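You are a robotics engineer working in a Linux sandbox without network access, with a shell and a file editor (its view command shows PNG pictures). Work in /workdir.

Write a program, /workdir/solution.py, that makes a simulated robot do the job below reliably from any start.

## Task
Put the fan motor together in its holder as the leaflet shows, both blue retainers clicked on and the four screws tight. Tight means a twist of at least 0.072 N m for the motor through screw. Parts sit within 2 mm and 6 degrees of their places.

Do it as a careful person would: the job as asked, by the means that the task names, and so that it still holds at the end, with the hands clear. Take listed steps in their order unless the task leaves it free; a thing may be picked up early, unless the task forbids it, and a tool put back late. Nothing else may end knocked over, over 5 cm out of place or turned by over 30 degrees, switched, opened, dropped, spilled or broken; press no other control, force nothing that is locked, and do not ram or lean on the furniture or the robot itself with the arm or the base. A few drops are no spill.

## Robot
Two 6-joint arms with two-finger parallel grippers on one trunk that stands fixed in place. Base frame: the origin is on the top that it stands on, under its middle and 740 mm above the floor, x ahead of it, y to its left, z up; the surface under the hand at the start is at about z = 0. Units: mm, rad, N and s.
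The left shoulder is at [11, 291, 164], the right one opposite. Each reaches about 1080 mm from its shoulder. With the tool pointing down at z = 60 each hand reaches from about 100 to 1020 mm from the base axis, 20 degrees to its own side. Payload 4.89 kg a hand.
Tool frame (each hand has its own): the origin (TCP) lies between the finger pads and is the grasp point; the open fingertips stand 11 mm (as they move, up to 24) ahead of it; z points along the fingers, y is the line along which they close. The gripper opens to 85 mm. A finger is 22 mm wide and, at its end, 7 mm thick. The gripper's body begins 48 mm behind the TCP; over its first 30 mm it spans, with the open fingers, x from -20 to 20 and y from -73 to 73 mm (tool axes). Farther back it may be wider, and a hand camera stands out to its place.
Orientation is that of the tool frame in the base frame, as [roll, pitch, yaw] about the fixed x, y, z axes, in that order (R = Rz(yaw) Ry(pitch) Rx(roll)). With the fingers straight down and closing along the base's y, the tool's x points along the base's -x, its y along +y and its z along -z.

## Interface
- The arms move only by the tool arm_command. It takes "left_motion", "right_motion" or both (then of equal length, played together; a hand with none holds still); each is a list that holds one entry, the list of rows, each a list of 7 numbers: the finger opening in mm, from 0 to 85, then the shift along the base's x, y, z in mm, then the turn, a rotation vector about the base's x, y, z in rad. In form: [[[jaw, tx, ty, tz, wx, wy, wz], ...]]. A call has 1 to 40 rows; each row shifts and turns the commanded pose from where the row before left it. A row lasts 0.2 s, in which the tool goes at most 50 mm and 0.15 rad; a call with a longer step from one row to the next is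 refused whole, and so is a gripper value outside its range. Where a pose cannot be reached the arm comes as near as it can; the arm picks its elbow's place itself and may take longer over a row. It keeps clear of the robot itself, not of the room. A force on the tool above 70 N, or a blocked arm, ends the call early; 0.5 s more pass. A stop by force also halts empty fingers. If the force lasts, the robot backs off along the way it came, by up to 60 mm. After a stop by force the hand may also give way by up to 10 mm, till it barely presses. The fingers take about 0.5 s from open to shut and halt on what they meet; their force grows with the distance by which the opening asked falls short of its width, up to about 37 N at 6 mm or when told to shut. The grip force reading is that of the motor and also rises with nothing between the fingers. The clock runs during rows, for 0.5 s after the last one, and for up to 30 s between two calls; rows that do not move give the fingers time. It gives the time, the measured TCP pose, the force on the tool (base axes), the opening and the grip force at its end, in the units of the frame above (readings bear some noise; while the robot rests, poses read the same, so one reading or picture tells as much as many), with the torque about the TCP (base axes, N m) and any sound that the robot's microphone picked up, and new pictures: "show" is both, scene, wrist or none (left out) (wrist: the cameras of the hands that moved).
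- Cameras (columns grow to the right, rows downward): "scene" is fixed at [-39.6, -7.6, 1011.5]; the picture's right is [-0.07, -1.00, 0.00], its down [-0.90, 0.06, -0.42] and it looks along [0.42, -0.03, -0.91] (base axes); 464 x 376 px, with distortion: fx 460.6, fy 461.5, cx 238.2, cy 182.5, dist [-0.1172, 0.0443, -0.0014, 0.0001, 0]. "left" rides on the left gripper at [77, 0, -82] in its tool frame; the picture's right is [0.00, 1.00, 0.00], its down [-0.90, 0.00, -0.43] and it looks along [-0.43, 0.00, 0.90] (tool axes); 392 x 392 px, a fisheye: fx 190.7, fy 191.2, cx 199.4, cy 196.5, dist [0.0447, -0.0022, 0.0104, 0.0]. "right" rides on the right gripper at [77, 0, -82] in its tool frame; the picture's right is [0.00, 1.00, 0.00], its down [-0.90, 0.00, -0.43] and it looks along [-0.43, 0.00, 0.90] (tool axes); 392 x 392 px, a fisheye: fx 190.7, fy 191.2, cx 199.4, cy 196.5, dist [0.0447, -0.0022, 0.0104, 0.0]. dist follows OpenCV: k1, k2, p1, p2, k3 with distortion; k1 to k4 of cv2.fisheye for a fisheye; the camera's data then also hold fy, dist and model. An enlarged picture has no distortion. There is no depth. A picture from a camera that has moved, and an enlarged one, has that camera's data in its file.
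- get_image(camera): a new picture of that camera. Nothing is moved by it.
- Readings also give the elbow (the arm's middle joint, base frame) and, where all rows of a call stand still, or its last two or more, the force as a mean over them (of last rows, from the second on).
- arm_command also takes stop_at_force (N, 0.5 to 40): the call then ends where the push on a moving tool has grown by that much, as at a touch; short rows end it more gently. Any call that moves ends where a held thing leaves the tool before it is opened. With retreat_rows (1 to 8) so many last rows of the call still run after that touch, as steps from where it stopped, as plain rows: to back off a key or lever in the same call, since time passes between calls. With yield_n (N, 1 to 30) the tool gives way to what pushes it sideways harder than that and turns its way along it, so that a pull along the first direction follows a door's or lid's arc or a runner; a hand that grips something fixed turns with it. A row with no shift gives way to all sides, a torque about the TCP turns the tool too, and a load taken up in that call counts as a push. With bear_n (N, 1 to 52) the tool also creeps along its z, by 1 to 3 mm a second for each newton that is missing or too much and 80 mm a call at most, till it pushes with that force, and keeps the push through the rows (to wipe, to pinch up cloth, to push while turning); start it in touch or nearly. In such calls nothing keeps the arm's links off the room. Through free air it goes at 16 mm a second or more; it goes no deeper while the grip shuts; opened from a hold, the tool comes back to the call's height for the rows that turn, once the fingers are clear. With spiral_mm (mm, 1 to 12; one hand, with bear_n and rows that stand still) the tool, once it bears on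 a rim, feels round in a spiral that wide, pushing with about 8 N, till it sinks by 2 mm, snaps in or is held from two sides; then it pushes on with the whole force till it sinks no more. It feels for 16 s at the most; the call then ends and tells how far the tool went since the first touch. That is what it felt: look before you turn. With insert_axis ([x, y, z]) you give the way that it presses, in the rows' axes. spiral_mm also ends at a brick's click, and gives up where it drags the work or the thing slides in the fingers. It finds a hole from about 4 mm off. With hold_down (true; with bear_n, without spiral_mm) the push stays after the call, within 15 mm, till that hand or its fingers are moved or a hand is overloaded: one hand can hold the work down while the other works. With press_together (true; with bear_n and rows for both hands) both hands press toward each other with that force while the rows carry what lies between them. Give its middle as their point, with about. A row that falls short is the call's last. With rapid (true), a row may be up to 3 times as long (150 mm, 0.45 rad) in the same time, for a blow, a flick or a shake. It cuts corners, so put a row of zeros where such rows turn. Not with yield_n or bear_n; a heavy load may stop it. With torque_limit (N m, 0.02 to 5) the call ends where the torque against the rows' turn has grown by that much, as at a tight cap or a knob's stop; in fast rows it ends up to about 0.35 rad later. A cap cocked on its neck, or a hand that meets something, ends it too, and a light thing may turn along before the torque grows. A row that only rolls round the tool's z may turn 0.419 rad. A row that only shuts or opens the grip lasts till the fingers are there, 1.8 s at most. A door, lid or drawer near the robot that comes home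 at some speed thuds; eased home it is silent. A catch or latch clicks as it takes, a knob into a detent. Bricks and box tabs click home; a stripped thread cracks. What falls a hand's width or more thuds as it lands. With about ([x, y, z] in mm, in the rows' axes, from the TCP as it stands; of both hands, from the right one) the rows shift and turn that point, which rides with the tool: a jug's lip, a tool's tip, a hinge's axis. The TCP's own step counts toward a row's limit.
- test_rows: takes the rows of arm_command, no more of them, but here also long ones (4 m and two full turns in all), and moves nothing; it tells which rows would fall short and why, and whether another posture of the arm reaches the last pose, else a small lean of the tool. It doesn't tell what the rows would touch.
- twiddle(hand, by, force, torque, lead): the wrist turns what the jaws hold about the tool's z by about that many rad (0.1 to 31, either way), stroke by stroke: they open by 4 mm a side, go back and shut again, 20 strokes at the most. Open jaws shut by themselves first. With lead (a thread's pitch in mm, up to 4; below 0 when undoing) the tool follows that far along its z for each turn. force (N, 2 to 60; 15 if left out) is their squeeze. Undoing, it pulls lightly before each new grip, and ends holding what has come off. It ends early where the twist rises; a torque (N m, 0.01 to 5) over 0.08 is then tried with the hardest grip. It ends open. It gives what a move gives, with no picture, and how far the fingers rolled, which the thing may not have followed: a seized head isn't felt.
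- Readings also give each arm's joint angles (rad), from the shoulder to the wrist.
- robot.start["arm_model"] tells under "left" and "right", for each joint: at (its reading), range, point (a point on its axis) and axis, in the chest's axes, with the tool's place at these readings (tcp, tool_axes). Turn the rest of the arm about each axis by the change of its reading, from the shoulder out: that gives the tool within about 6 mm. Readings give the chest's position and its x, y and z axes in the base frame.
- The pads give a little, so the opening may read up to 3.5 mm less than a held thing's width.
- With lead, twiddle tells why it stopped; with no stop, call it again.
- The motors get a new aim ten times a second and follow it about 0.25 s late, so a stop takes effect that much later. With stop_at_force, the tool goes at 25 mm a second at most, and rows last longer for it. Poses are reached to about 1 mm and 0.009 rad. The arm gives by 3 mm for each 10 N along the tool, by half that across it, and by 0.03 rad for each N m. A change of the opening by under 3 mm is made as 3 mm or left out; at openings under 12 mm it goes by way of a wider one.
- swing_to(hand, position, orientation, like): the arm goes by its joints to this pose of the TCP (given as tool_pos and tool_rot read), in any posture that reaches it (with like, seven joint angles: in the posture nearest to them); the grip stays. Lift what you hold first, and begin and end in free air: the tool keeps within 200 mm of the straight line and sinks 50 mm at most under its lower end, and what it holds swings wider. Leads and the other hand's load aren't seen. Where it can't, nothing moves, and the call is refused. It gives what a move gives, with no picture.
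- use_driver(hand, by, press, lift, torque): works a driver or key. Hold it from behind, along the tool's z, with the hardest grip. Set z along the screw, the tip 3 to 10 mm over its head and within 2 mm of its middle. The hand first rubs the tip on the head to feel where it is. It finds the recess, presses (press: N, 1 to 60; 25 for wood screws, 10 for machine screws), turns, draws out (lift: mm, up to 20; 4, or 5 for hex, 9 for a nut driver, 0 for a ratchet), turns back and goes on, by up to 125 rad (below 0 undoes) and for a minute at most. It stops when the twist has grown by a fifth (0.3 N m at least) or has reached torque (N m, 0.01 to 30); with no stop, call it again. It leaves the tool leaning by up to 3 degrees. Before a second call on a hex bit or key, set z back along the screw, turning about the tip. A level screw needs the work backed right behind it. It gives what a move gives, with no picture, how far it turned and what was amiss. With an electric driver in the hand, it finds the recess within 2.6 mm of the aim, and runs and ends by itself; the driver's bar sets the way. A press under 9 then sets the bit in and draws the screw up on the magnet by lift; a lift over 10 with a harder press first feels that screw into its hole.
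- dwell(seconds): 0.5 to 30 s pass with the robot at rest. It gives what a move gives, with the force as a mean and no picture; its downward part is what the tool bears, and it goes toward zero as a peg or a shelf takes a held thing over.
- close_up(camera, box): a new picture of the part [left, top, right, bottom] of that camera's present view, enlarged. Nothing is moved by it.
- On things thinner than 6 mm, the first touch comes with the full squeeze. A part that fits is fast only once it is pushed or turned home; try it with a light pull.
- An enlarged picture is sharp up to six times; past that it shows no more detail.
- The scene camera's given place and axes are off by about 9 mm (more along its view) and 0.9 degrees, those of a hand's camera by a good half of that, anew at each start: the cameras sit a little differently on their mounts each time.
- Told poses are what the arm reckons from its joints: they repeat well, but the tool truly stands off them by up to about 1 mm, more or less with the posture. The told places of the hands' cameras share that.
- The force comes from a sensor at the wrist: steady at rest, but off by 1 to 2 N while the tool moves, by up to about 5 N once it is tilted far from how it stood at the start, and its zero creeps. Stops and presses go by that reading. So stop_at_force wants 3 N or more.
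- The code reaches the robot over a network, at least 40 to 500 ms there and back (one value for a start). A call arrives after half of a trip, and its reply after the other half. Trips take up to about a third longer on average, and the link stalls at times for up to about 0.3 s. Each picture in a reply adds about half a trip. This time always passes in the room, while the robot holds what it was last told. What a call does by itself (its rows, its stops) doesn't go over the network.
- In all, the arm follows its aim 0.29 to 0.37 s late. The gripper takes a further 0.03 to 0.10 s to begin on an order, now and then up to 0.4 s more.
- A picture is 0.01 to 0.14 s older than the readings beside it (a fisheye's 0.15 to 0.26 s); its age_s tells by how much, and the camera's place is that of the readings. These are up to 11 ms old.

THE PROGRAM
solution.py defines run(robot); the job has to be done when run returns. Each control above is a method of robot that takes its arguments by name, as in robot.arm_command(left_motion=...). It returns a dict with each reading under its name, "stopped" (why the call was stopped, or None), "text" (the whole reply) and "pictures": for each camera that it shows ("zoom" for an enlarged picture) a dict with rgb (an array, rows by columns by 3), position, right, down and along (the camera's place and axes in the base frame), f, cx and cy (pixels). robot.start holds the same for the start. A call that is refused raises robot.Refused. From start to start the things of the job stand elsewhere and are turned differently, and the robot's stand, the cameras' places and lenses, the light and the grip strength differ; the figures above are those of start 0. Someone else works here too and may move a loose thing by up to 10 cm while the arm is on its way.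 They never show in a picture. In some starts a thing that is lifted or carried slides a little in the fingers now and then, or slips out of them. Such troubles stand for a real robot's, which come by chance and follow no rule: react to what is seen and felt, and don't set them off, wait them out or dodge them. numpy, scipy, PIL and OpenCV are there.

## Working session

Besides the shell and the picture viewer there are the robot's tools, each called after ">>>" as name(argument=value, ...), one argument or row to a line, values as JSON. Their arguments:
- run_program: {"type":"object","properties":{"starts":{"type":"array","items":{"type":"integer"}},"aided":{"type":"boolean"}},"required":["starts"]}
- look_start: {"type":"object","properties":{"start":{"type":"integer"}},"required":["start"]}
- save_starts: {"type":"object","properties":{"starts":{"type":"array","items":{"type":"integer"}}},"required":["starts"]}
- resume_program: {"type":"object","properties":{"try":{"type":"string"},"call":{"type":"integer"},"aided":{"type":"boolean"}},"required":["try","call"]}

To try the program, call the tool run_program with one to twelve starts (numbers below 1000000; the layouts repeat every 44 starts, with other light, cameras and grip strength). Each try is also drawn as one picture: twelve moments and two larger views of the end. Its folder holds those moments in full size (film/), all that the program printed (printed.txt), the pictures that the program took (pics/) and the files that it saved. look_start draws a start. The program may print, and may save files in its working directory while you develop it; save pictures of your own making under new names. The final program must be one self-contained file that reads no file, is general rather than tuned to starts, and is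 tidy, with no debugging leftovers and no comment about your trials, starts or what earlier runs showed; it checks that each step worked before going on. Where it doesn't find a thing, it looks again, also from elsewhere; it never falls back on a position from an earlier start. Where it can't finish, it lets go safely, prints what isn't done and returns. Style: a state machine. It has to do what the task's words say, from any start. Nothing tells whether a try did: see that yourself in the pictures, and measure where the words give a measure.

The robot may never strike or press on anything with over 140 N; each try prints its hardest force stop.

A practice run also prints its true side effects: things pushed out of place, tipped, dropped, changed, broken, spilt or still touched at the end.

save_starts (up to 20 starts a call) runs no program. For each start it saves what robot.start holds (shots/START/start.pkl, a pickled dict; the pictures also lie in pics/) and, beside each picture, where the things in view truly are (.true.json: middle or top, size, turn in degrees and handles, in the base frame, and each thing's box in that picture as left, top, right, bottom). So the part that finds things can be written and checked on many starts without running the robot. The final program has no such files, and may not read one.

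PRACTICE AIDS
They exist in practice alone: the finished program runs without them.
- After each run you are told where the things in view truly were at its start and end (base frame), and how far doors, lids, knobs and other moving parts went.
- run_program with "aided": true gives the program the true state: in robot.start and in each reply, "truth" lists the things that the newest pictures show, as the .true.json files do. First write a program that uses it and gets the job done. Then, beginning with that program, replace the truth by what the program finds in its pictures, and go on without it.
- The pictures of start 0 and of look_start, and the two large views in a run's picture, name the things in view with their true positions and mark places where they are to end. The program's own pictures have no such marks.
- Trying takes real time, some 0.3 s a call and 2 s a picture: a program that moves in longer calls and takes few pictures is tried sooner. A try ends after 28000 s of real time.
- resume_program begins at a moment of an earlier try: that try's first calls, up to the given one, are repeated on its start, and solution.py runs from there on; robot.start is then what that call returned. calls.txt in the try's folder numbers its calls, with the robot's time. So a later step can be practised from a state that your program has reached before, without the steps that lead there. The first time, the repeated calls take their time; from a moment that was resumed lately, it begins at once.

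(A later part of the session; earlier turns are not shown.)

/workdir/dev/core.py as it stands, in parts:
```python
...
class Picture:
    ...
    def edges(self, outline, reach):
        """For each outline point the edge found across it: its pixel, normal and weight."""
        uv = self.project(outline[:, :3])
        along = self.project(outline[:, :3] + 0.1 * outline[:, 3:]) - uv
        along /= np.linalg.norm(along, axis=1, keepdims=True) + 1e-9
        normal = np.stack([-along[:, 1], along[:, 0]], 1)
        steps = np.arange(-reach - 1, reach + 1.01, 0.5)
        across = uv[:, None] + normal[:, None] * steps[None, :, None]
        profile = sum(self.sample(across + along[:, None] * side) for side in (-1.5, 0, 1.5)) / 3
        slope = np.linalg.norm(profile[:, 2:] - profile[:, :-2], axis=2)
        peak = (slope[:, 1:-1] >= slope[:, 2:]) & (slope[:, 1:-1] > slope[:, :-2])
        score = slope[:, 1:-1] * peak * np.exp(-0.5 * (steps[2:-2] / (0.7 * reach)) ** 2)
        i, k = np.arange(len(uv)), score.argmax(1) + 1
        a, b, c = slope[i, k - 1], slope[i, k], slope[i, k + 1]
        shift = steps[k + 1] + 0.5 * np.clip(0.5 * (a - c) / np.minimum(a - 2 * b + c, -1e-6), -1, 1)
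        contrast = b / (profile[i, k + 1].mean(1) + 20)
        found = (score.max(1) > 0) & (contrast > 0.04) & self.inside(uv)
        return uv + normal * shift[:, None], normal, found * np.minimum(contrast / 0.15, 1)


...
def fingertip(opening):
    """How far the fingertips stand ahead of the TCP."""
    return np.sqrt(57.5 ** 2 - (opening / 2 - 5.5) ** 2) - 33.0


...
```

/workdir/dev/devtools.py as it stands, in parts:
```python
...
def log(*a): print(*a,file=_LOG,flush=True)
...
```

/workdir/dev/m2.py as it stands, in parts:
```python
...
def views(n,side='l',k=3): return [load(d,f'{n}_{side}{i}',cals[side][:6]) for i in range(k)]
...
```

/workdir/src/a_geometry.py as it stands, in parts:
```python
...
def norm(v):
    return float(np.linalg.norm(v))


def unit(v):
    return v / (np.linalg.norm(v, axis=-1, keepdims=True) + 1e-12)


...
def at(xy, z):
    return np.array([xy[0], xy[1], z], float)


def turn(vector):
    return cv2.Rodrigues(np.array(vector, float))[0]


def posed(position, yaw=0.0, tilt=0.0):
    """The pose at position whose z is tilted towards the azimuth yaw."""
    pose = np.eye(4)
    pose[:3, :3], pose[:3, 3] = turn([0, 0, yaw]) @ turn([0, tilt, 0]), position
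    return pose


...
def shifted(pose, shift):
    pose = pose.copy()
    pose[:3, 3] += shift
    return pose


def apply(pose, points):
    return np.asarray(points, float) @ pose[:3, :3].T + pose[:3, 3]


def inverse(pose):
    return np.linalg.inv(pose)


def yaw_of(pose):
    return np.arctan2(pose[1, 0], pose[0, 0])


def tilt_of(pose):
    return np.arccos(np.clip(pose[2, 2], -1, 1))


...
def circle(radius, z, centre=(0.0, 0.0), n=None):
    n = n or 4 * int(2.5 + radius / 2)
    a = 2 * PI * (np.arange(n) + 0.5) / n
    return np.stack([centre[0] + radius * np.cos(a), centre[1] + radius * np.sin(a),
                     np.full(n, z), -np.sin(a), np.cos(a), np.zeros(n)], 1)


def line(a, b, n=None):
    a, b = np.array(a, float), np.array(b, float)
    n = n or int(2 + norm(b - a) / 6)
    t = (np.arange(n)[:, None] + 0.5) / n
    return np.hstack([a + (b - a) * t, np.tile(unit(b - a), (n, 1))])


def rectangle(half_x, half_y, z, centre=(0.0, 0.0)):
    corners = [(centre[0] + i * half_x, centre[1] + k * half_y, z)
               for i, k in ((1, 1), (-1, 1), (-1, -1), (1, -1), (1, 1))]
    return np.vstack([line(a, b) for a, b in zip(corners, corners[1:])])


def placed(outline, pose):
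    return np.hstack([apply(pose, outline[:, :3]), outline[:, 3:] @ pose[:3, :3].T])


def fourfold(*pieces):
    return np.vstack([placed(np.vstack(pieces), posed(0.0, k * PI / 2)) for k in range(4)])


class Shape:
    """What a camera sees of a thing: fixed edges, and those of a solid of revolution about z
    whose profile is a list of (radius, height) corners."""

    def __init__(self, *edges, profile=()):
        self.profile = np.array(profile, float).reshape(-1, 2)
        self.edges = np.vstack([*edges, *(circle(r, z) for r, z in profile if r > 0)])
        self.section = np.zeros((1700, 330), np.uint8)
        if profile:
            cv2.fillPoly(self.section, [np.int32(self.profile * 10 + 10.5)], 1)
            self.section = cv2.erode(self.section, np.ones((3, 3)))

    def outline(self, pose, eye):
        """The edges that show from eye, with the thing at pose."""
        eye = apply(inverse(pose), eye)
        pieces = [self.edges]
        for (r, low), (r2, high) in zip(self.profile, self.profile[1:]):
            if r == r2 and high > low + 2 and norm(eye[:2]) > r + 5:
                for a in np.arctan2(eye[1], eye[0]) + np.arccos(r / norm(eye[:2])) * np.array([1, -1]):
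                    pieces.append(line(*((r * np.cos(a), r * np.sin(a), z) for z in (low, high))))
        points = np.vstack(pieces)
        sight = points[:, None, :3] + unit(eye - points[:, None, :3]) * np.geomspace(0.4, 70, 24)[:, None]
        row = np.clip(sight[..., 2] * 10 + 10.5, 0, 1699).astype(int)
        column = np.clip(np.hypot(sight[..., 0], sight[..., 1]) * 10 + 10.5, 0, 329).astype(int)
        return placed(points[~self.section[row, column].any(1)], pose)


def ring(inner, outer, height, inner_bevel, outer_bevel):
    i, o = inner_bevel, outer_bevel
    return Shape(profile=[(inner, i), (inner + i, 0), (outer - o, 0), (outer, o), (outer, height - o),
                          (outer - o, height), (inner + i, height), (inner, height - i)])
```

View /workdir/t.png

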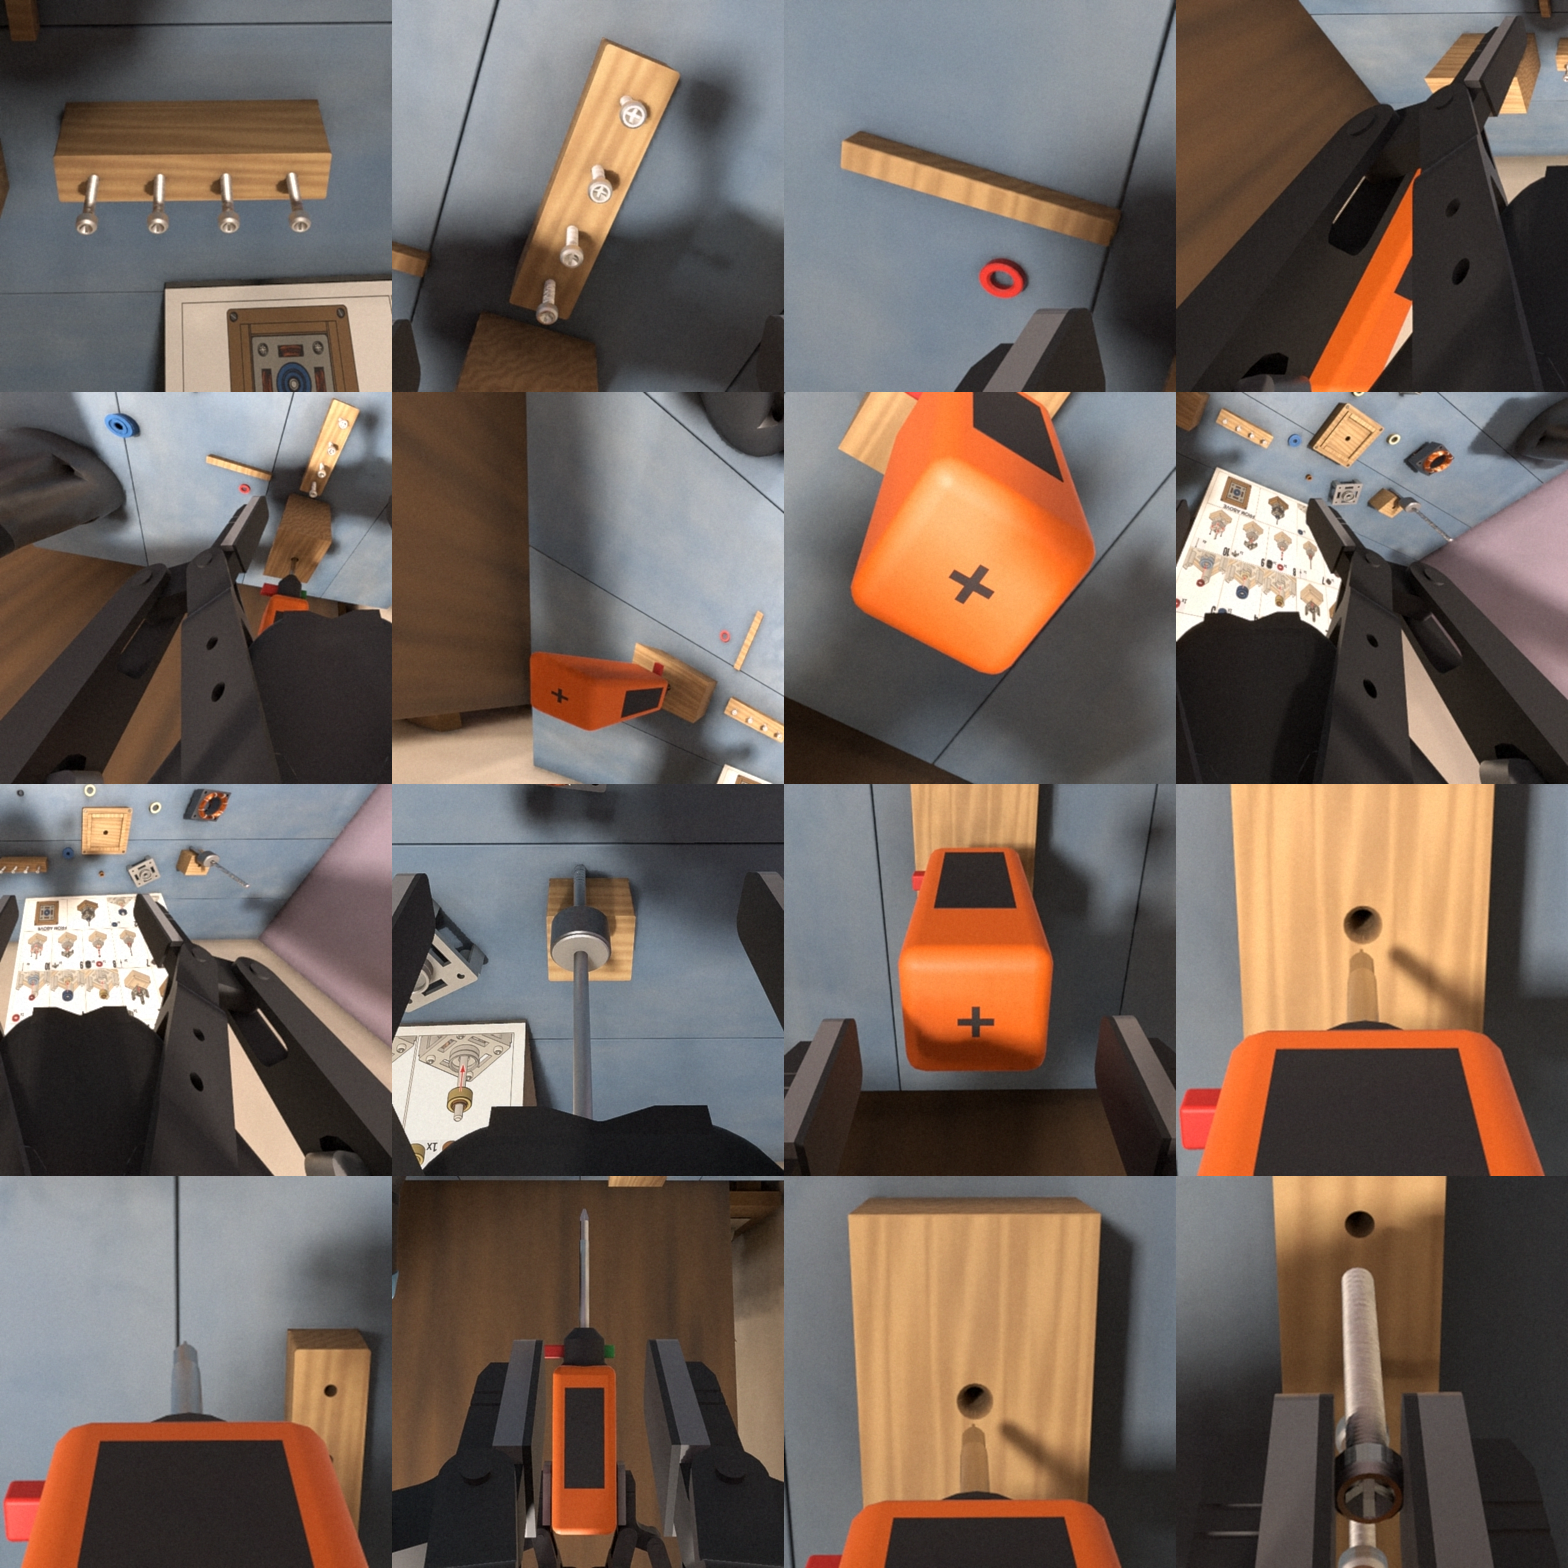

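```bash
cd /workdir && python3 - <<'E'
import re
s=open('src/a_geometry.py').read()
s=s[:s.index('class Shape:')]
s+='''class Shape:
    """What a camera sees of a thing: fixed edges, and those of a solid of revolution about z,
    whose profile is a list of (radius, height) corners."""

    def __init__(self, *edges, profile=(), hidden=(), skin=None):
        self.profile = np.array(profile, float).reshape(-1, 2)
        rims = [circle(*corner) for corner in profile if corner[0] > 0 and corner not in hidden]
        self.edges = np.vstack([*edges, *rims])
        self.section = np.zeros((1700, 330), np.uint8)
        if profile:
            cv2.fillPoly(self.section, [np.int32(self.profile * 10 + 10.5)], 1)
            self.section = cv2.erode(self.section, np.ones((3, 3)))
        sides = zip(self.profile, np.roll(self.profile, 1, 0))
        self.skin = skin if skin is not None else np.vstack(
            [circle(*(a + b) / 2) for a, b in sides if norm(a - b) > 1 and a[0] + b[0] > 0])

    def showing(self, points, eye):
        steps = np.geomspace(0.4, 70, 24)[:, None]
        sight = points[:, None, :3] + unit(eye - points[:, None, :3]) * steps
        row = np.clip(sight[..., 2] * 10 + 10.5, 0, 1699).astype(int)
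        column = np.clip(np.hypot(sight[..., 0], sight[..., 1]) * 10 + 10.5, 0, 329).astype(int)
        return points[~self.section[row, column].any(1)]

    def outline(self, pose, eye):
        """The edges that show from eye with the thing at pose, in the thing's own frame."""
        eye = apply(inverse(pose), eye)
        pieces, distance = [self.edges], norm(eye[:2])
        for (r, low), (r2, high) in zip(self.profile, self.profile[1:]):
            if r == r2 and high > low + 2 and distance > r + 5:
                for a in np.arctan2(eye[1], eye[0]) + np.arccos(r / distance) * np.array([1, -1]):
                    ends = [(r * np.cos(a), r * np.sin(a), z) for z in (low, high)]
                    pieces.append(line(*ends, n=int(2 + (high - low) / 3)))
        return self.showing(np.vstack(pieces), eye)


def ring(inner, outer, height, inner_bevel, outer_bevel):
    i, o = inner_bevel, outer_bevel
    return Shape(profile=[(inner, i), (inner + i, 0), (outer - o, 0), (outer, o), (outer, height - o),
                          (outer - o, height), (inner + i, height), (inner, height - i)])


def block(half_x, half_y, height, *details):
    skin = rectangle(0.7 * half_x, 0.7 * half_y, height)
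    return Shape(rectangle(half_x, half_y, height), *details, skin=skin)
'''
open('src/a_geometry.py','w').write(s)
E
cat > src/b_vision.py <<'E'


# ---------------------------------------------------------------- pictures

def fingertip(opening):
    """How far the fingertips stand ahead of the TCP."""
    return np.sqrt(57.5 ** 2 - (opening / 2 - 5.5) ** 2) - 33.0


class Picture:
    """An enlarged picture of a hand's camera, with the hand's pose and opening at the time."""

    def __init__(self, data, hand):
        self.rgb = np.asarray(data["rgb"])
        self.smooth = cv2.GaussianBlur(self.rgb.astype(np.float32), (0, 0), 0.7)
        self.f, self.centre = data["f"], np.array([data["cx"], data["cy"]])
        self.told, self.hand = camera_pose(data), hand
        self.tool, self.opening = hand.pose, hand.opening
        self.correct()

    def correct(self):
        self.camera = shifted(self.told, -self.hand.bias) @ self.hand.mount
        self.eye = self.camera[:3, 3]

    def project(self, points):
        v = (np.asarray(points, float) - self.eye) @ self.camera[:3, :3]
        return self.centre + self.f * v[..., :2] / np.maximum(v[..., 2:], 1.0)

    def inside(self, pixels):
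        return ((pixels > 1) & (pixels < np.array(self.rgb.shape[1::-1]) - 2)).all(-1)

    def shows(self, points):
        """Which points are in the picture and not behind the hand's own fingers."""
        tool, half = inverse(self.tool), self.opening / 2
        p, eye = apply(tool, points), apply(tool, self.eye)
        sight = p[:, None] + (eye - p[:, None]) * np.clip(
            (p[:, :1] - np.array([-12, 0, 12])) / (p[:, :1] - eye[0] + 1e-6), 0, 1)[..., None]
        back, aside = fingertip(self.opening) - sight[..., 2], np.abs(sight[..., 1]) - half
        finger = (back > -1) & (aside > -0.3) & (aside < np.where(back > 17, 33, 9))
        behind = ((finger | (back > 68)) & (np.abs(sight[..., 0]) < 12.1)).any(1)
        return self.inside(self.project(points)) & ~behind

    def sample(self, pixels):
        q = np.asarray(pixels, np.float32)
        return cv2.remap(self.smooth, q[..., 0], q[..., 1], cv2.INTER_LINEAR,
                         borderMode=cv2.BORDER_REPLICATE)

    def edges(self, outline, reach):
        """For each outline point the edge found across it: its pixel, normal and weight."""
        uv = self.project(outline[:, :3])
        along = unit(self.project(outline[:, :3] + 0.1 * outline[:, 3:]) - uv)
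        normal = along[:, ::-1] * [-1, 1]
        steps = np.arange(-reach - 1, reach + 1.01, 0.5)
        across = uv[:, None] + normal[:, None] * steps[None, :, None]
        profile = sum(self.sample(across + along[:, None] * side) for side in (-1.5, 0, 1.5)) / 3
        slope = np.linalg.norm(profile[:, 2:] - profile[:, :-2], axis=2)
        peak = (slope[:, 1:-1] >= slope[:, 2:]) & (slope[:, 1:-1] > slope[:, :-2])
        score = slope[:, 1:-1] * peak * np.exp(-0.5 * (steps[2:-2] / (0.7 * reach)) ** 2)
        i, k = np.arange(len(uv)), score.argmax(1) + 1
        a, b, c = slope[i, k - 1], slope[i, k], slope[i, k + 1]
        shift = steps[k + 1] + 0.5 * np.clip(0.5 * (a - c) / np.minimum(a - 2 * b + c, -1e-6), -1, 1)
        contrast = b / (profile[i, k + 1].mean(1) + 20)
        weight = (score.max(1) > 0) * (contrast > 0.04) * np.minimum(contrast / 0.15, 1)
        return uv + normal * shift[:, None], normal, weight

    def directions(self, centre, count, scale):
        """The edges as seen from above, on a level square of pixels round centre: complex numbers
        whose angle is twice that of the edge's normal and whose length is near 1 on a clear edge."""
        steps = np.arange(-count, count + 1) * scale
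        uv = self.project(centre + np.stack(np.meshgrid(steps, steps, [0.0], indexing="ij"), -1)[:, :, 0])
        blur = 0.4 * scale * self.f / norm(centre - self.eye)
        image = cv2.remap(cv2.GaussianBlur(self.rgb.astype(np.float32), (0, 0), max(blur, 0.5)),
                          *np.float32(uv).transpose(2, 0, 1), cv2.INTER_LINEAR)
        gx, gy = (cv2.Sobel(np.log(image + 25), cv2.CV_32F, *d, scale=1 / 8) for d in ((0, 1), (1, 0)))
        gradient = gx + 1j * gy
        valid = cv2.erode(np.uint8(self.inside(uv)), np.ones((3, 3)))
        return valid * (gradient ** 2).sum(2) / ((np.abs(gradient) ** 2).sum(2) + 0.003)

    def tint(self, shape, pose):
        """The thing's colour against the table round it: redness, yellowness and brightness."""
        skin = apply(pose, shape.showing(shape.skin, apply(inverse(pose), self.eye))[:, :3])
        radius = np.linalg.norm(shape.edges[:, :2], axis=1).max()
        table = np.vstack([circle(radius + gap, 0, pose[:2, 3])[:, :3] for gap in (6, 14, 30)])
        colours = [np.log(self.sample(self.project(p[self.shows(p)])[None])[0] + 12)
                   if self.shows(p).any() else np.zeros((1, 3)) for p in (skin, table)]
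        own, ground = (c @ np.array([[1, -1, 0], [0, 1, -1], [0, 1, 0]]).T for c in colours)
        ground = ground[ground[:, :2].sum(1) <= np.median(ground[:, :2].sum(1))]
        return np.median(own, 0) - np.median(ground, 0)


def camera_pose(data):
    u, _, vt = np.linalg.svd(np.array([data["right"], data["down"], data["along"]], float).T)
    pose = posed(data["position"])
    pose[:3, :3] = u @ vt
    return pose


def nudged(pose, change, axes=np.eye(3)):
    """The pose shifted by change[:3] and turned by change[3:] about its origin, both in axes."""
    pose = shifted(pose, axes @ change[:3])
    pose[:3, :3] = turn(axes @ change[3:6]) @ pose[:3, :3]
    return pose


def adjust(pictures, shape, pose_of, spread, reaches):
    """Finds the parameters (0 give or take spread) that lay the shape on the pictures' edges.

    Returns them, and the share of the outline that then lies on an edge."""
    spread = np.array(spread, float)
    free, x, share = np.flatnonzero(spread), np.zeros(len(spread)), 0.0
    for reach in reaches:
        pose, seen = pose_of(x), []
        for picture in pictures:
            outline = shape.outline(pose, picture.eye)
            outline = outline[picture.shows(apply(pose, outline[:, :3]))]
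            if len(outline) > 5:
                seen.append((picture, outline[:, :3], *picture.edges(placed(outline, pose), reach)))
        if not seen:
            return x, 0.0

        def misses(x):
            pose = pose_of(x)
            return np.concatenate([((picture.project(apply(pose, points)) - pixel) * normal).sum(1)
                                   for picture, points, pixel, normal, _ in seen])

        found, miss = np.concatenate([s[4] for s in seen]), misses(x)
        slopes = np.stack([misses(x + np.eye(len(x))[k] * spread[k] / 100) - miss for k in free], 1) * 100
        step = np.zeros(len(free))
        for _ in range(6):
            weight = 0.3 * found / (1 + ((miss + slopes @ step) / max(0.4, reach / 5)) ** 2)
            step = -np.linalg.solve((slopes.T * weight) @ slopes + np.eye(len(free)),
                                    (slopes.T * weight) @ miss + x[free] / spread[free])
        x[free] += step * spread[free]
        share = float(np.mean(np.sqrt(found) * (np.abs(misses(x)) < 0.8)))
    return x, share


def fit(pictures, shape, pose, spread, axes=np.eye(3), reach=1.5):
    """The shape's pose, from a guess that is within reach (mm), and the share of edges found."""
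    pixels = reach * pictures[0].f / norm(apply(pose, shape.edges[:, :3].mean(0)) - pictures[0].eye)
    reaches = [*np.geomspace(max(pixels, 2), 2, 5), 1.5]
    x, share = adjust(pictures, shape, lambda x: nudged(pose, x, axes), spread, reaches)
    return nudged(pose, x, axes), share


def search(picture, shape, poses, half, scale, count=1):
    """Slides each of the poses level by up to half; gives the best (score, pose) of count places."""
    n, eye = int(half / scale), picture.eye
    centre = apply(poses[0], shape.edges[:, :3].mean(0))
    traces = []
    for pose in poses:
        outline = placed(shape.outline(pose, eye), pose)
        p, q = (eye + (v - eye) * (centre[2] - eye[2]) / (v[:, 2:] - eye[2])
                for v in (outline[:, :3], outline[:, :3] + 0.1 * outline[:, 3:]))
        along = unit((q - p)[:, :2]) @ [1, 1j]
        traces.append((np.rint((p - centre)[:, :2] / scale).astype(int), np.complex64(-np.conj(along) ** 2)))
    margin = max(np.abs(cells).max() for cells, _ in traces)
    field = np.complex64(picture.directions(centre, margin + n, scale))
    windows = sliding_window_view(field, (2 * n + 1, 2 * n + 1))
    scores = np.array([np.tensordot(weights, windows[tuple((cells + margin).T)], 1).real / len(cells)
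                       for cells, weights in traces])
    best = scores.max(0)
    peaks = sorted(np.argwhere(best == cv2.dilate(best, np.ones((9, 9)))), key=lambda p: -best[tuple(p)])
    return [(float(best[i, k]), shifted(poses[scores[:, i, k].argmax()], [(i - n) * scale, (k - n) * scale, 0]))
            for i, k in peaks[:count]]
E
cat > dev/lab.py <<'E'
import glob,pickle,sys,time,os
for f in sorted(glob.glob('/workdir/src/[a-z]_*.py')):
    exec(compile(open(f).read(),f,'exec'))
np.set_printoptions(precision=2,suppress=True,linewidth=200)
class FakeHand:
    def __init__(s,pose,opening,mount,bias): s.pose,s.opening,s.mount,s.bias=pose,opening,mount,bias
def old_mount(m):
    M=np.eye(4);M[:3,:3]=turn(np.array(m[3:6])/1000).T;M[:3,3]=m[:3];return M
M0={'l':[-3.67,1.84,-3.73,-2.94,-5.32,-3.99],'r':[-1.81,-3.05,9.96,-3.1,-7.51,-7.4]}
def load(d,name,mount=None):
    q=pickle.load(open(f'/workdir/runs/{d}/{name}.pkl','rb'))
    if 'hand' in q: return Picture(q['pic'],FakeHand(*q['hand']))
    pic=q.get('pic',q);T=np.eye(4)
    if q.get('p') is not None: T[:3,:3]=q['R'];T[:3,3]=q['p']
    else: T[2,3]=2000
    m=M0[mount] if isinstance(mount,str) else q['mount']
    return Picture(pic,FakeHand(T,q.get('w') if q.get('w') is not None else 85,old_mount(m),np.zeros(3)))
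def draw(v,shape=None,pose=None,k=2,im=None,col=(0,255,0)):
    if im is None: im=cv2.resize(v.rgb,None,fx=k,fy=k,interpolation=cv2.INTER_CUBIC)
    if shape is not None:
        P=apply(pose,shape.outline(pose,v.eye)[:,:3]);ok=v.shows(P)
        for u,o in zip(v.project(P),ok):
            if abs(u).max()<1e4: cv2.circle(im,(int(round((u[0]+.5)*k-.5)),int(round((u[1]+.5)*k-.5))),1,col if o else (255,0,255),-1)
    return im
def sheet(ims,cols,out='/workdir/t.png'):
    h=max(i.shape[0] for i in ims);w=max(i.shape[1] for i in ims);rows=(len(ims)+cols-1)//cols
    o=np.zeros((h*rows,w*cols,3),np.uint8)
    for k,i in enumerate(ims): o[k//cols*h:k//cols*h+i.shape[0],k%cols*w:k%cols*w+i.shape[1]]=i
    cv2.imwrite(out,o[...,::-1])
def show(pose): 
    a=pose[:3,2];return '%s yaw %.1f tilt %.1f az %.0f'%(pose[:3,3],np.degrees(yaw_of(pose)),np.degrees(tilt_of(pose)),np.degrees(np.arctan2(a[1],a[0])))
E
python3 -c "
import pickle
q=pickle.load(open('/workdir/runs/005_start0/rear_l0.pkl','rb'));print(q.keys(), q.get('pic',{}).keys())
q=pickle.load(open('/workdir/runs/007_start0/scr0.pkl','rb'));print(q.keys())"; sed -n 1,29p dev/vis0.py; cat dev/e11.py dev/e12.py; grep -n "d_\|drv" runs/016_start0/log.txt | head -20
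```

```text
dict_keys(['pic', 'p', 'R', 'box', 'P', 'truth']) dict_keys(['position', 'right', 'down', 'along', 'f', 'cx', 'cy', 'age_s', 'rgb'])
dict_keys(['pic', 'p', 'R', 'w', 'mount'])
import numpy as np, cv2, pickle
from scipy.spatial.transform import Rotation as Rot
from scipy.optimize import least_squares
np.set_printoptions(precision=2,suppress=True,linewidth=200)
class View:
    def __init__(s,pic,cal=np.zeros(6)):
        s.rgb=pic['rgb'];s.f=pic['f'];s.c=np.array([pic['cx'],pic['cy']])
        A=np.array([pic['right'],pic['down'],pic['along']],float)
        u,_,v=np.linalg.svd(A);s.A0=u@v;s.p0=np.array(pic['position'],float)
        s.img=cv2.GaussianBlur(np.log(s.rgb.astype(np.float32)+12),(0,0),0.8)
        s.set(cal)
    def set(s,cal):
        s.A=Rot.from_rotvec(cal[3:6]/1000).as_matrix()@s.A0;s.p=s.p0+s.A0.T@cal[:3]
    def proj(s,P):
        v=(np.asarray(P,float)-s.p)@s.A.T
        return s.c+s.f*v[...,:2]/v[...,2:]
    def ray(s,uv):
        uv=np.asarray(uv,float)
        return np.concatenate([(uv-s.c)/s.f,np.ones(uv.shape[:-1]+(1,))],-1)@s.A
    def hit(s,uv,z):
        r=s.ray(uv);return s.p+r*((z-s.p[2])/r[...,2:])
    def ortho(s,c,z,half,res,yaw=0):
        g=np.arange(-half,half,res);X,Y=np.meshgrid(g,g)
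        ca,sa=np.cos(yaw),np.sin(yaw)
        P=np.stack([c[0]+ca*X-sa*(-Y),c[1]+sa*X+ca*(-Y),np.full_like(X,z)],-1)
        uv=s.proj(P).astype(np.float32)
        return cv2.remap(s.rgb,uv[...,0],uv[...,1],cv2.INTER_CUBIC)
def load(d,name,cal=np.zeros(6)):
    return View(pickle.load(open(f'{d}/{name}.pkl','rb'))['pic'],cal)
def run(robot):
    L,R=hands0(robot)
    R.move(at(R.aim,240))
    for k,(y,sx,sy) in enumerate(((-190,-1,-1),(-220,1,1),(-250,-1,1),(-280,1,-1))):
        if k==3: break
        R.jaw=19;R.move([410,y,240],yaw=-PI/2);R.move([410,y,100],rest=1);keep(R.look([410,y,50],20),'s%d_table'%k,R)
        R.move([410,y,72.4],step=5,stop_at_force=5);R.grip(0);st(R,'shut');R.move([410,y,120],step=15,rest=1);st(R,'up');keep(R.look(R.position-[0,0,42],26),'s%d_held'%k,R)
        R.move(at(R.aim,240));xy=R.H+24.5*np.array([sx,sy]);R.move(at(xy,240),yaw=sx*sy*PI/4);R.move(at(xy,72.4-4+108),rest=1);st(R,'over');keep(R.look(at(xy,112),22),'s%d_over'%k,R)
        R.move(at(xy,72.4-4+92),step=1.5,stop_at_force=4);st(R,'enter')
        R.move(at(xy,72.4-4+52),step=3,stop_at_force=4);st(R,'in')
        R.grip(17);R.move(at(xy,190),step=20,rest=1);keep(R.look(at(xy,108),20),'s%d_set'%k,R);log(truth(R,'screw'));R.move(at(R.aim,240))
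    R.jaw=60;R.move(at(R.aim,300));R.move([419,-385,300],yaw=-PI/2);R.move([419,-385,255],rest=1);keep(R.look([419,-385,200],60),'d_before',R);log(truth(R,'driver'),truth(R,'bar'))
    R.move([419,-385,206],step=5,stop_at_force=8);st(R,'down');R.grip(0);st(R,'shut');keep(R.look([419,-385,120],70),'d_shut',R)
    R.move([419,-385,300],step=15,rest=2);st(R,'up');keep(R.look(R.position-[0,0,170],40),'d_up',R);keep(R.look([419,-385,50],60),'d_stand',R)
    R.move([419,-385,380]);R.move([350,-130,380],rest=2);st(R,'there');keep(R.look(R.position-[0,0,170],25),'d_tip',R);log(truth(R,'driver'))
    L.move([350,150,300],yaw=-PI/2,lean=1.0,rest=1);st(L,'view');keep(L.look([350,-130,290],130),'d_side',L);keep(L.look([350,-130,215],50),'d_side2',L);log(truth(L,'driver'))
    R.move(R.aim,yaw=0,rest=1);keep(L.look([350,-130,290],130),'d_side3',L);keep(L.look([350,-130,215],50),'d_side4',L)
    L.move([420,330,330],yaw=0,lean=0)
def run(robot):
    L,R=hands0(robot)
    R.jaw=0
    for k,(sx,sy,kw) in enumerate(((-1,-1,dict(torque=0.1,lift=4)),(-1,1,dict(torque=0.2,lift=4)))):
        xy=R.H+24.5*np.array([sx,sy])
        R.move(at(R.aim,385));R.move(at(xy,385),yaw=sx*sy*PI/4);R.move(at(xy,316),rest=2);st(R,'over')
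        for i in range(4):
            R.move(R.aim+at(xy,316)-R.position,rest=1);st(R,'corr')
        keep(R.look(at(xy,110),25),'u%d_before'%k,R)
        r=robot.use_driver(hand='right',by=100,press=10,**kw);R.reply=r;R.resync();st(R,'driven');log(r['text'].split('chest axes')[1]);log([k for k in r if 'left' not in k and 'right' not in k])
        log(R.reading('tool_rot'))
        keep(R.look(at(xy,105),25),'u%d_after'%k,R);log(truth(R,'through'))
        if k==0:
            R.move(at(xy,312),rest=1)
            r=robot.use_driver(hand='right',by=100,press=10,**kw);R.reply=r;R.resync();st(R,'again');log(r['text'].split('chest axes')[1])
    R.move(at(R.aim,385),lean=0)
    rng=np.random.default_rng(0)
    for k in range(6):
        T=np.array([330,-60,390.])+rng.uniform(-40,40,3)*[1,1,0]
        R.move(T,yaw=rng.uniform(-1,1));e=[R.position-T]
        R.play(R.still(3));e.append(R.position-T)
        for i in range(3):
            R.move(R.aim+T-R.position);e.append(R.position-T)
        log('err',*e)
```

```bash
cd /workdir && cat >> dev/lab.py <<'E'
def tune(views,shape_of,g,gs,spread=(3,3,0,0,0,.05),reaches=(10,6,4,3,2,2),name=''):
    """views: list of (pictures,pose); fits shared dims g"""
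    g=np.array(g,float);n=len(g);x=np.zeros(n+6*len(views));S=np.concatenate([np.broadcast_to(gs,n)]+[np.array(spread,float)]*len(views))+1e-6
    for reach in reaches:
        seen=[]
        sh=shape_of(*(g+x[:n]))
        for i,(ps,pose) in enumerate(views):
            P=nudged(pose,x[n+6*i:n+6*i+6])
            for p in ps:
                full=sh.edges;eye=apply(inverse(P),p.eye)
                vis={tuple(r) for r in sh.showing(full,eye)}
                m=np.array([tuple(r) in vis for r in full])&p.shows(apply(P,full[:,:3]))
                seen.append((i,p,m,*p.edges(placed(full[m],P),reach)))
        def res(u):
            y=u*S;E=shape_of(*(g+y[:n])).edges;o=[]
            if len(E)!=len(full): return np.full(sum(m.sum() for _,_,m,*_ in seen)+len(u),10.)
            for i,p,m,pix,nor,w in seen:
                r=((p.project(apply(nudged(views[i][1],y[n+6*i:n+6*i+6]),E[m,:3]))-pix)*nor).sum(1)*w;soft=max(.4,reach/6)
                o.append(soft*np.sign(r)*np.sqrt(np.log1p((r/soft)**2)))
            return np.concatenate(o+[u])
        x=least_squares(res,x/S,diff_step=None,max_nfev=10).x*S
    g=g+x[:n];poses=[nudged(v[1],x[n+6*i:n+6*i+6]) for i,v in enumerate(views)]
    print(name,g,*[show(p) for p in poses],sep=' | ')
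    return g,poses
_c,_l=circle,line
def fixed_counts():
    global circle,line
    circle=lambda r,z,centre=(0.,0.),n=None:_c(r,z,centre,n or 36)
    line=lambda a,b,n=None:_l(a,b,n or 14)
E
sed -i "s/m=M0\[mount\] if isinstance(mount,str) else q\['mount'\]/m=M0[mount] if isinstance(mount,str) else q['mount'] if mount is None else mount/" dev/lab.py
cat > dev/g1.py <<'E'
exec(open('/workdir/dev/lab.py').read());fixed_counts()
V=lambda n,s:[load('005_start0',f'{n}_{s}{i}',s) for i in range(3)]
ims=[]
def go(name,ps,pose,f,g,gs=1,k=0,**kw):
    g,P=tune([(ps,pose)],f,g,gs,name=name,**kw);ims.append(draw(ps[k],f(*g),P[0],1.5));return g,P[0]
for n,c,g in (('bush',[165,-142],(4.25,7,12,.85,.6)),('felt',[229,-64],(7.5,12,10,.7,.7)),('washer',[183,-193],(4.25,8,4,1,.6)),('sleeve',[234,-220],(4.3,7,10,.9,.6))):
    ps=V(n,'r');sh=ring(*g);sc,P=search(ps[0],sh,[posed(at(c,0))],4,.2)[0];print(sc);P,q=fit(ps,sh,P,(3,3,0,0,0,0));print(q)
    go(n,ps,P,ring,g,.3,reaches=(3,2,2),spread=(1,1,0,0,0,0))
def ret(z1,r1,z2,r2,r3,z3,r4,z4): return Shape(profile=[(13,0),(15,0),(15,z1),(r1,z2),(r2,z2),(r2,z3),(r3,z3),(r3,z2),(r4,z2),(4.8,z4),(4.8,7),(13,7)])
g=(7.2,14,9,10.3,8.7,11,5.5,8.3);ps=V('ret','r');sc,P=search(ps[0],ret(*g),[posed(at([382,-115],0))],4,.2)[0];P,q=fit(ps,ret(*g),P,(3,3,0,0,0,0));print(sc,q)
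go('ret',ps,P,ret,g,.5,reaches=(5,3,2,2),spread=(1,1,0,0,0,0))
def boss(z,zt,zf,r1,r2,rh): return [(4.9,z-4),(15,z-4),(15,z),(15,zt-.7),(r1,zt),(r2,zt),(12.5,zt-.7),(12.5,zf),(rh,zf),(4.9,zf-.9)]
def front(z,a,s,r,s0,s1,sl,*b):
    return Shape(fourfold(line([a,-28,z],[a,28,z]),circle(r,z,(s,s)),rectangle((s1-s0)/2,sl,z,((s0+s1)/2,0))),profile=boss(z,*b))
go('front',V('front','l'),posed([437.7,92,0],np.radians(31)),front,(24.3,34,24.5,2.75,19,27,11,35,30,14.3,13.15,5.85),.5,reaches=(8,5,3,2,2))
def rear(z,s,r,r2,zp,*b): return Shape(fourfold(circle(r,z,(s,s)),circle(r2,z,(s,s)),line([34,-16,zp],[34,16,zp]),rectangle(4,11,zp,(23,0))),profile=boss(zp,*b))
go('rear',V('rear','l'),posed([160.2,-7,0],np.radians(100)),rear,(30,24.5,2.9,5.9,4,15,10,14.3,13.15,5.85),.5,reaches=(8,5,3,2,2))
def stator(z,a,s,r): return Shape(fourfold(line([a,-26,z],[a,26,z]),circle(r,z,(s,s))),profile=[(19.5,31),(29,31),(29,38),(26,42),(22,42),(19.5,38)])
go('stator',V('stator','l'),posed([261,199,0],np.radians(173)),stator,(31,31,24.5,2.8),.5,reaches=(8,5,3,2,2))
sheet(ims,4)
E
cd dev && time python3 g1.py
```

```text
0.7897670269012451
0.4517419934272766
bush | [ 4.21  7.07 12.07  0.92  0.42] | [ 165.38 -142.14    0.  ] yaw -0.0 tilt 0.0 az 168
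0.6962234377861023
0.26885926723480225
felt | [ 7.41 11.96 10.41  0.82  0.42] | [229.84 -63.57   0.  ] yaw 0.0 tilt 0.0 az 119
0.7548471689224243
0.4305419325828552
washer | [4.31 8.   4.01 0.81 0.39] | [ 183.25 -193.41   -0.  ] yaw -0.0 tilt 0.0 az -64
0.6314347386360168
0.4186597466468811
sleeve | [4.33 7.02 9.83 0.82 0.42] | [ 234.45 -220.22   -0.  ] yaw -0.0 tilt 0.0 az 77
0.5726447105407715 0.3288872241973877
ret | [ 7.71 14.62  9.38 10.49  8.42 10.41  5.45  8.65] | [ 382.73 -115.54    0.  ] yaw -0.0 tilt 0.0 az 145
front | [24.08 34.03 24.47  2.76 19.09 26.92 10.93 34.96 30.14 14.74 13.14  5.7 ] | [437.7   92.05   0.  ] yaw 31.4 tilt 0.0 az 95
rear | [29.51 24.48  2.31  5.9   4.15 15.32  9.36 14.56 14.53  4.7 ] | [160.24  -7.1    0.  ] yaw 100.0 tilt 0.0 az 112
stator | [30.51 31.06 24.52  2.79] | [262.02 198.97  -0.  ] yaw 172.6 tilt 0.0 az 97
real	0m3.898s
user	0m6.857s
sys	0m0.088s
```

View /workdir/t.png

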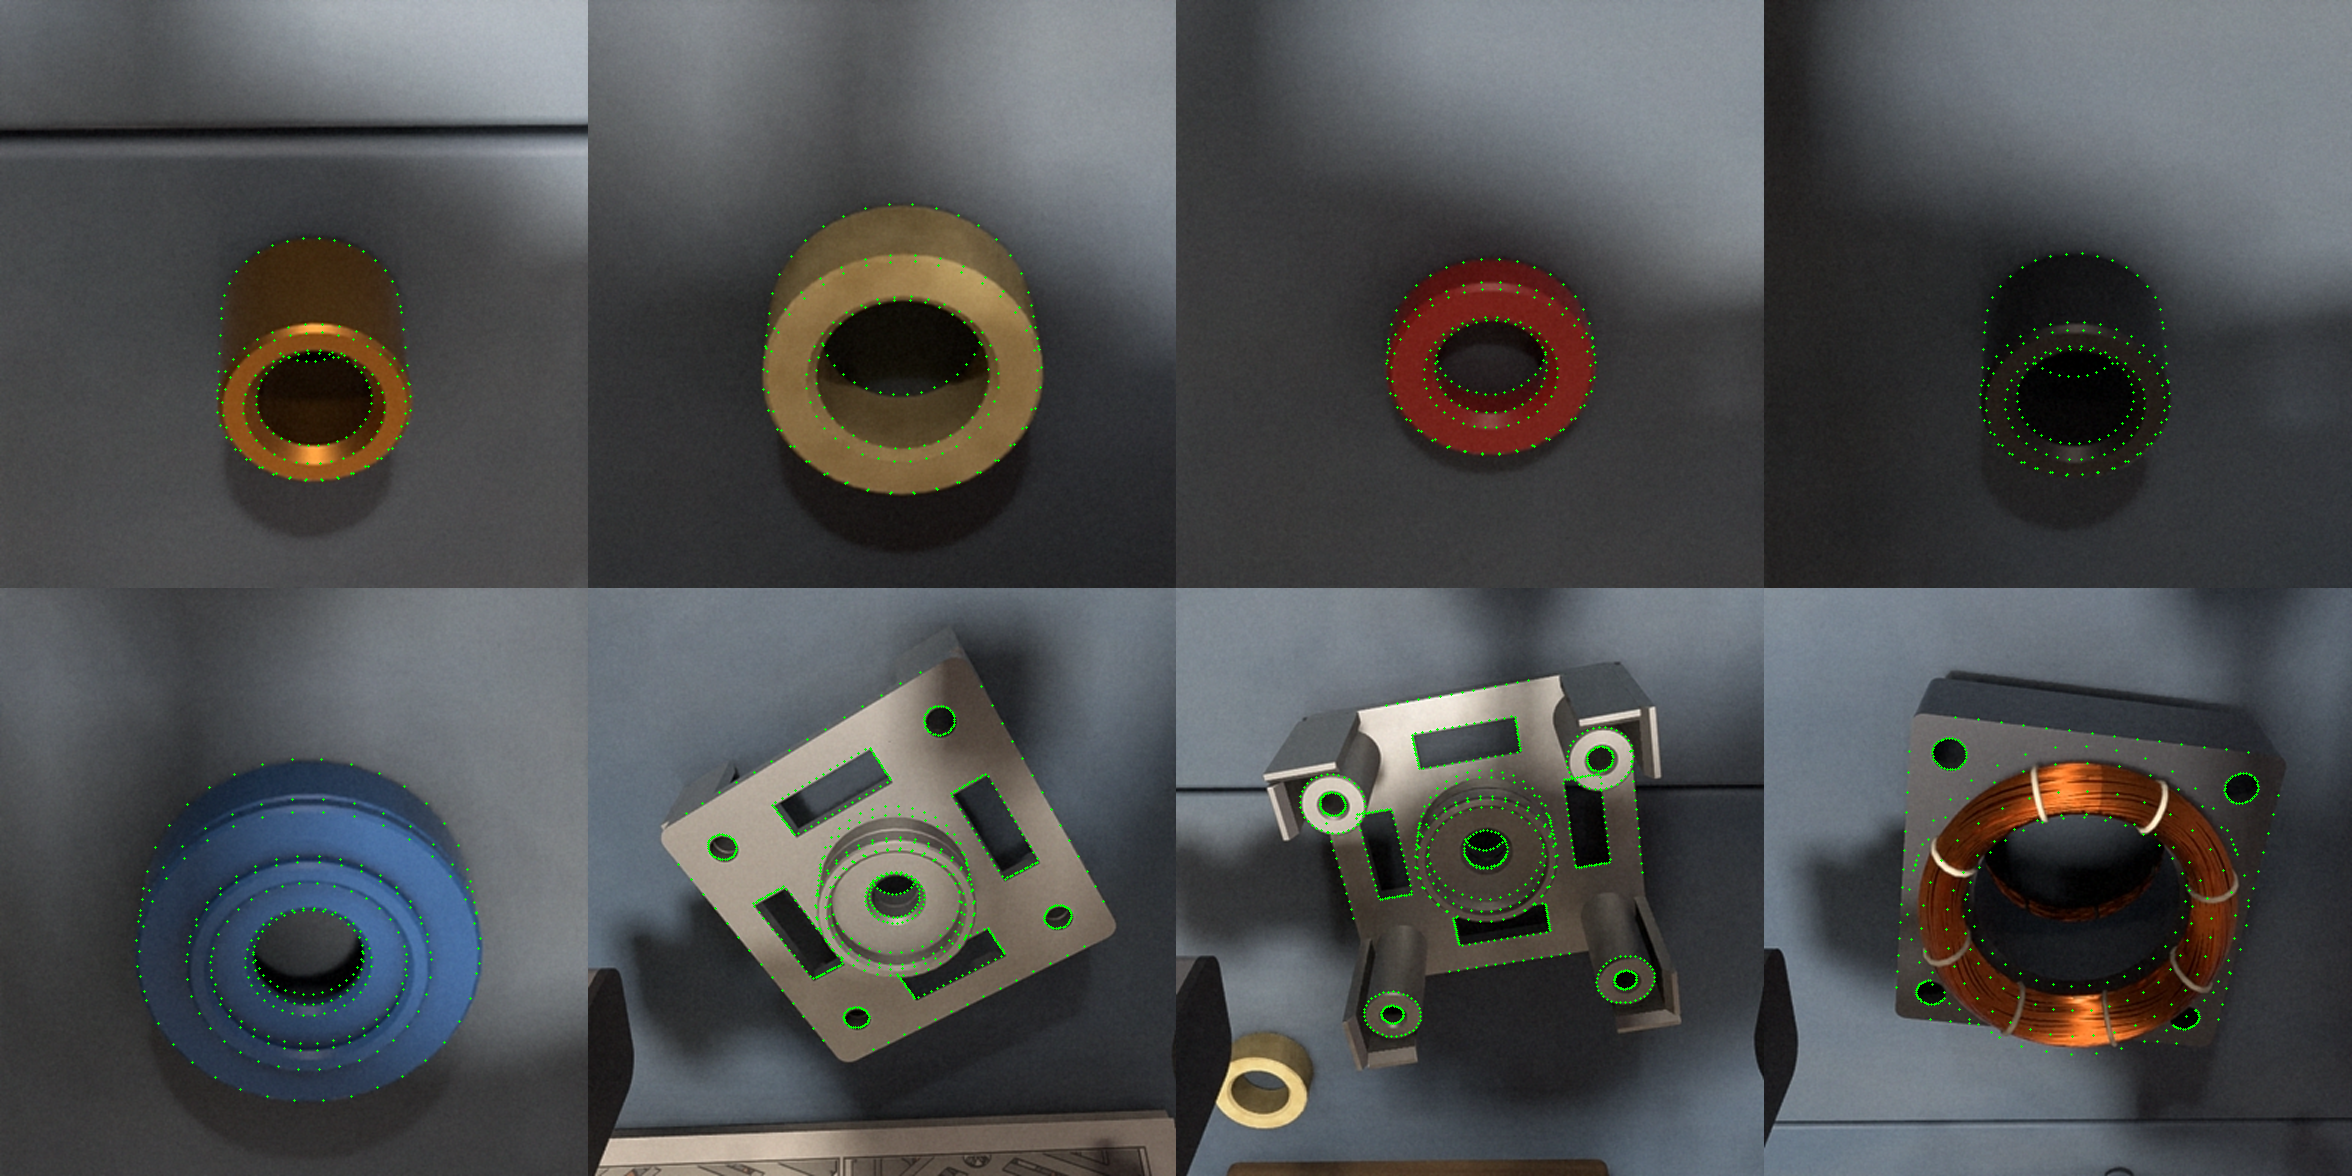

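```bash
cd /workdir/dev && cat > g2.py <<'E'
exec(open('/workdir/dev/lab.py').read());fixed_counts()
from scipy.ndimage import maximum_filter
V=lambda n,s:[load('005_start0',f'{n}_{s}{i}',s) for i in range(3)]
def resp(V,c,rs,zs):
    a=np.arange(90)*2*np.pi/90;out=np.zeros((len(zs),len(rs)))
    for v in V:
        L=np.log(v.smooth+15);gx=cv2.Sobel(L,cv2.CV_32F,1,0);gy=cv2.Sobel(L,cv2.CV_32F,0,1)
        for i,z in enumerate(zs):
            P=np.stack([c[0]+rs[:,None]*np.cos(a),c[1]+rs[:,None]*np.sin(a),np.full((len(rs),90),z)],-1)
            u=v.project(P).astype(np.float32);t=unit(np.roll(u,1,1)-np.roll(u,-1,1))
            g=cv2.remap(gx,u[...,0],u[...,1],1)*t[...,1:]-cv2.remap(gy,u[...,0],u[...,1],1)*t[...,:1]
            out[i]+=np.minimum(np.linalg.norm(g,axis=2),0.4).mean(1)/len(V)
    return out
ims=[]
for n,s,c,z in (('ret','r',[382.73,-115.54],13),('front','l',[437.7,92.05],37),('felt','r',[229.84,-63.57],13)):
    rs=np.arange(2,17,.025);zs=np.arange(z,z-15,-.025);o=resp(V(n,s),c,rs,zs)
    pk=sorted(np.argwhere((o==maximum_filter(o,17))&(o>0.4*o.max())),key=lambda k:-o[k[0],k[1]])[:12]
    print(n,' '.join('r%.2f z%.2f(%.2f)'%(rs[j],zs[i],o[i,j]) for i,j in pk))
    ims.append(cv2.cvtColor((255*(o/o.max())**1.5).astype(np.uint8),cv2.COLOR_GRAY2RGB))
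ims.append(cv2.resize(V('ret','r')[1].rgb[80:360,56:336],(600,600),interpolation=cv2.INTER_CUBIC))
ims.append(cv2.resize(load('014_start0','front_shield_held').rgb[90:270,100:280],(600,600),interpolation=cv2.INTER_CUBIC))
ims.append(cv2.resize(load('011_start0','ret_held').rgb,(600,600),interpolation=cv2.INTER_CUBIC))
sheet(ims,3)
E
python3 g2.py
```

```text
ret r4.82 z9.10(0.40) r4.82 z9.07(0.40) r4.85 z9.07(0.40) r4.80 z9.05(0.40) r4.82 z9.05(0.40) r4.85 z9.05(0.40) r4.87 z9.05(0.40) r4.77 z9.02(0.40) r4.80 z9.02(0.40) r4.82 z9.02(0.40) r4.85 z9.02(0.40) r4.87 z9.02(0.40)
front r4.90 z28.18(0.40) r4.87 z28.68(0.40) r4.75 z29.28(0.40) r4.72 z29.88(0.40) r12.72 z34.00(0.40) r2.80 z24.20(0.39) r3.92 z26.48(0.39) r12.42 z34.48(0.39) r3.90 z27.15(0.38) r13.20 z35.10(0.38) r5.80 z30.23(0.38) r14.95 z34.80(0.38)
felt r11.82 z9.90(0.39) r7.17 z9.55(0.38) r7.45 z9.12(0.37) r5.45 z4.85(0.35) r5.90 z5.77(0.33) r8.10 z10.65(0.32) r2.20 z-1.03(0.31) r4.25 z2.70(0.31) r6.67 z7.25(0.31) r3.30 z0.95(0.31) r6.80 z10.22(0.31) r4.72 z3.57(0.31)
```

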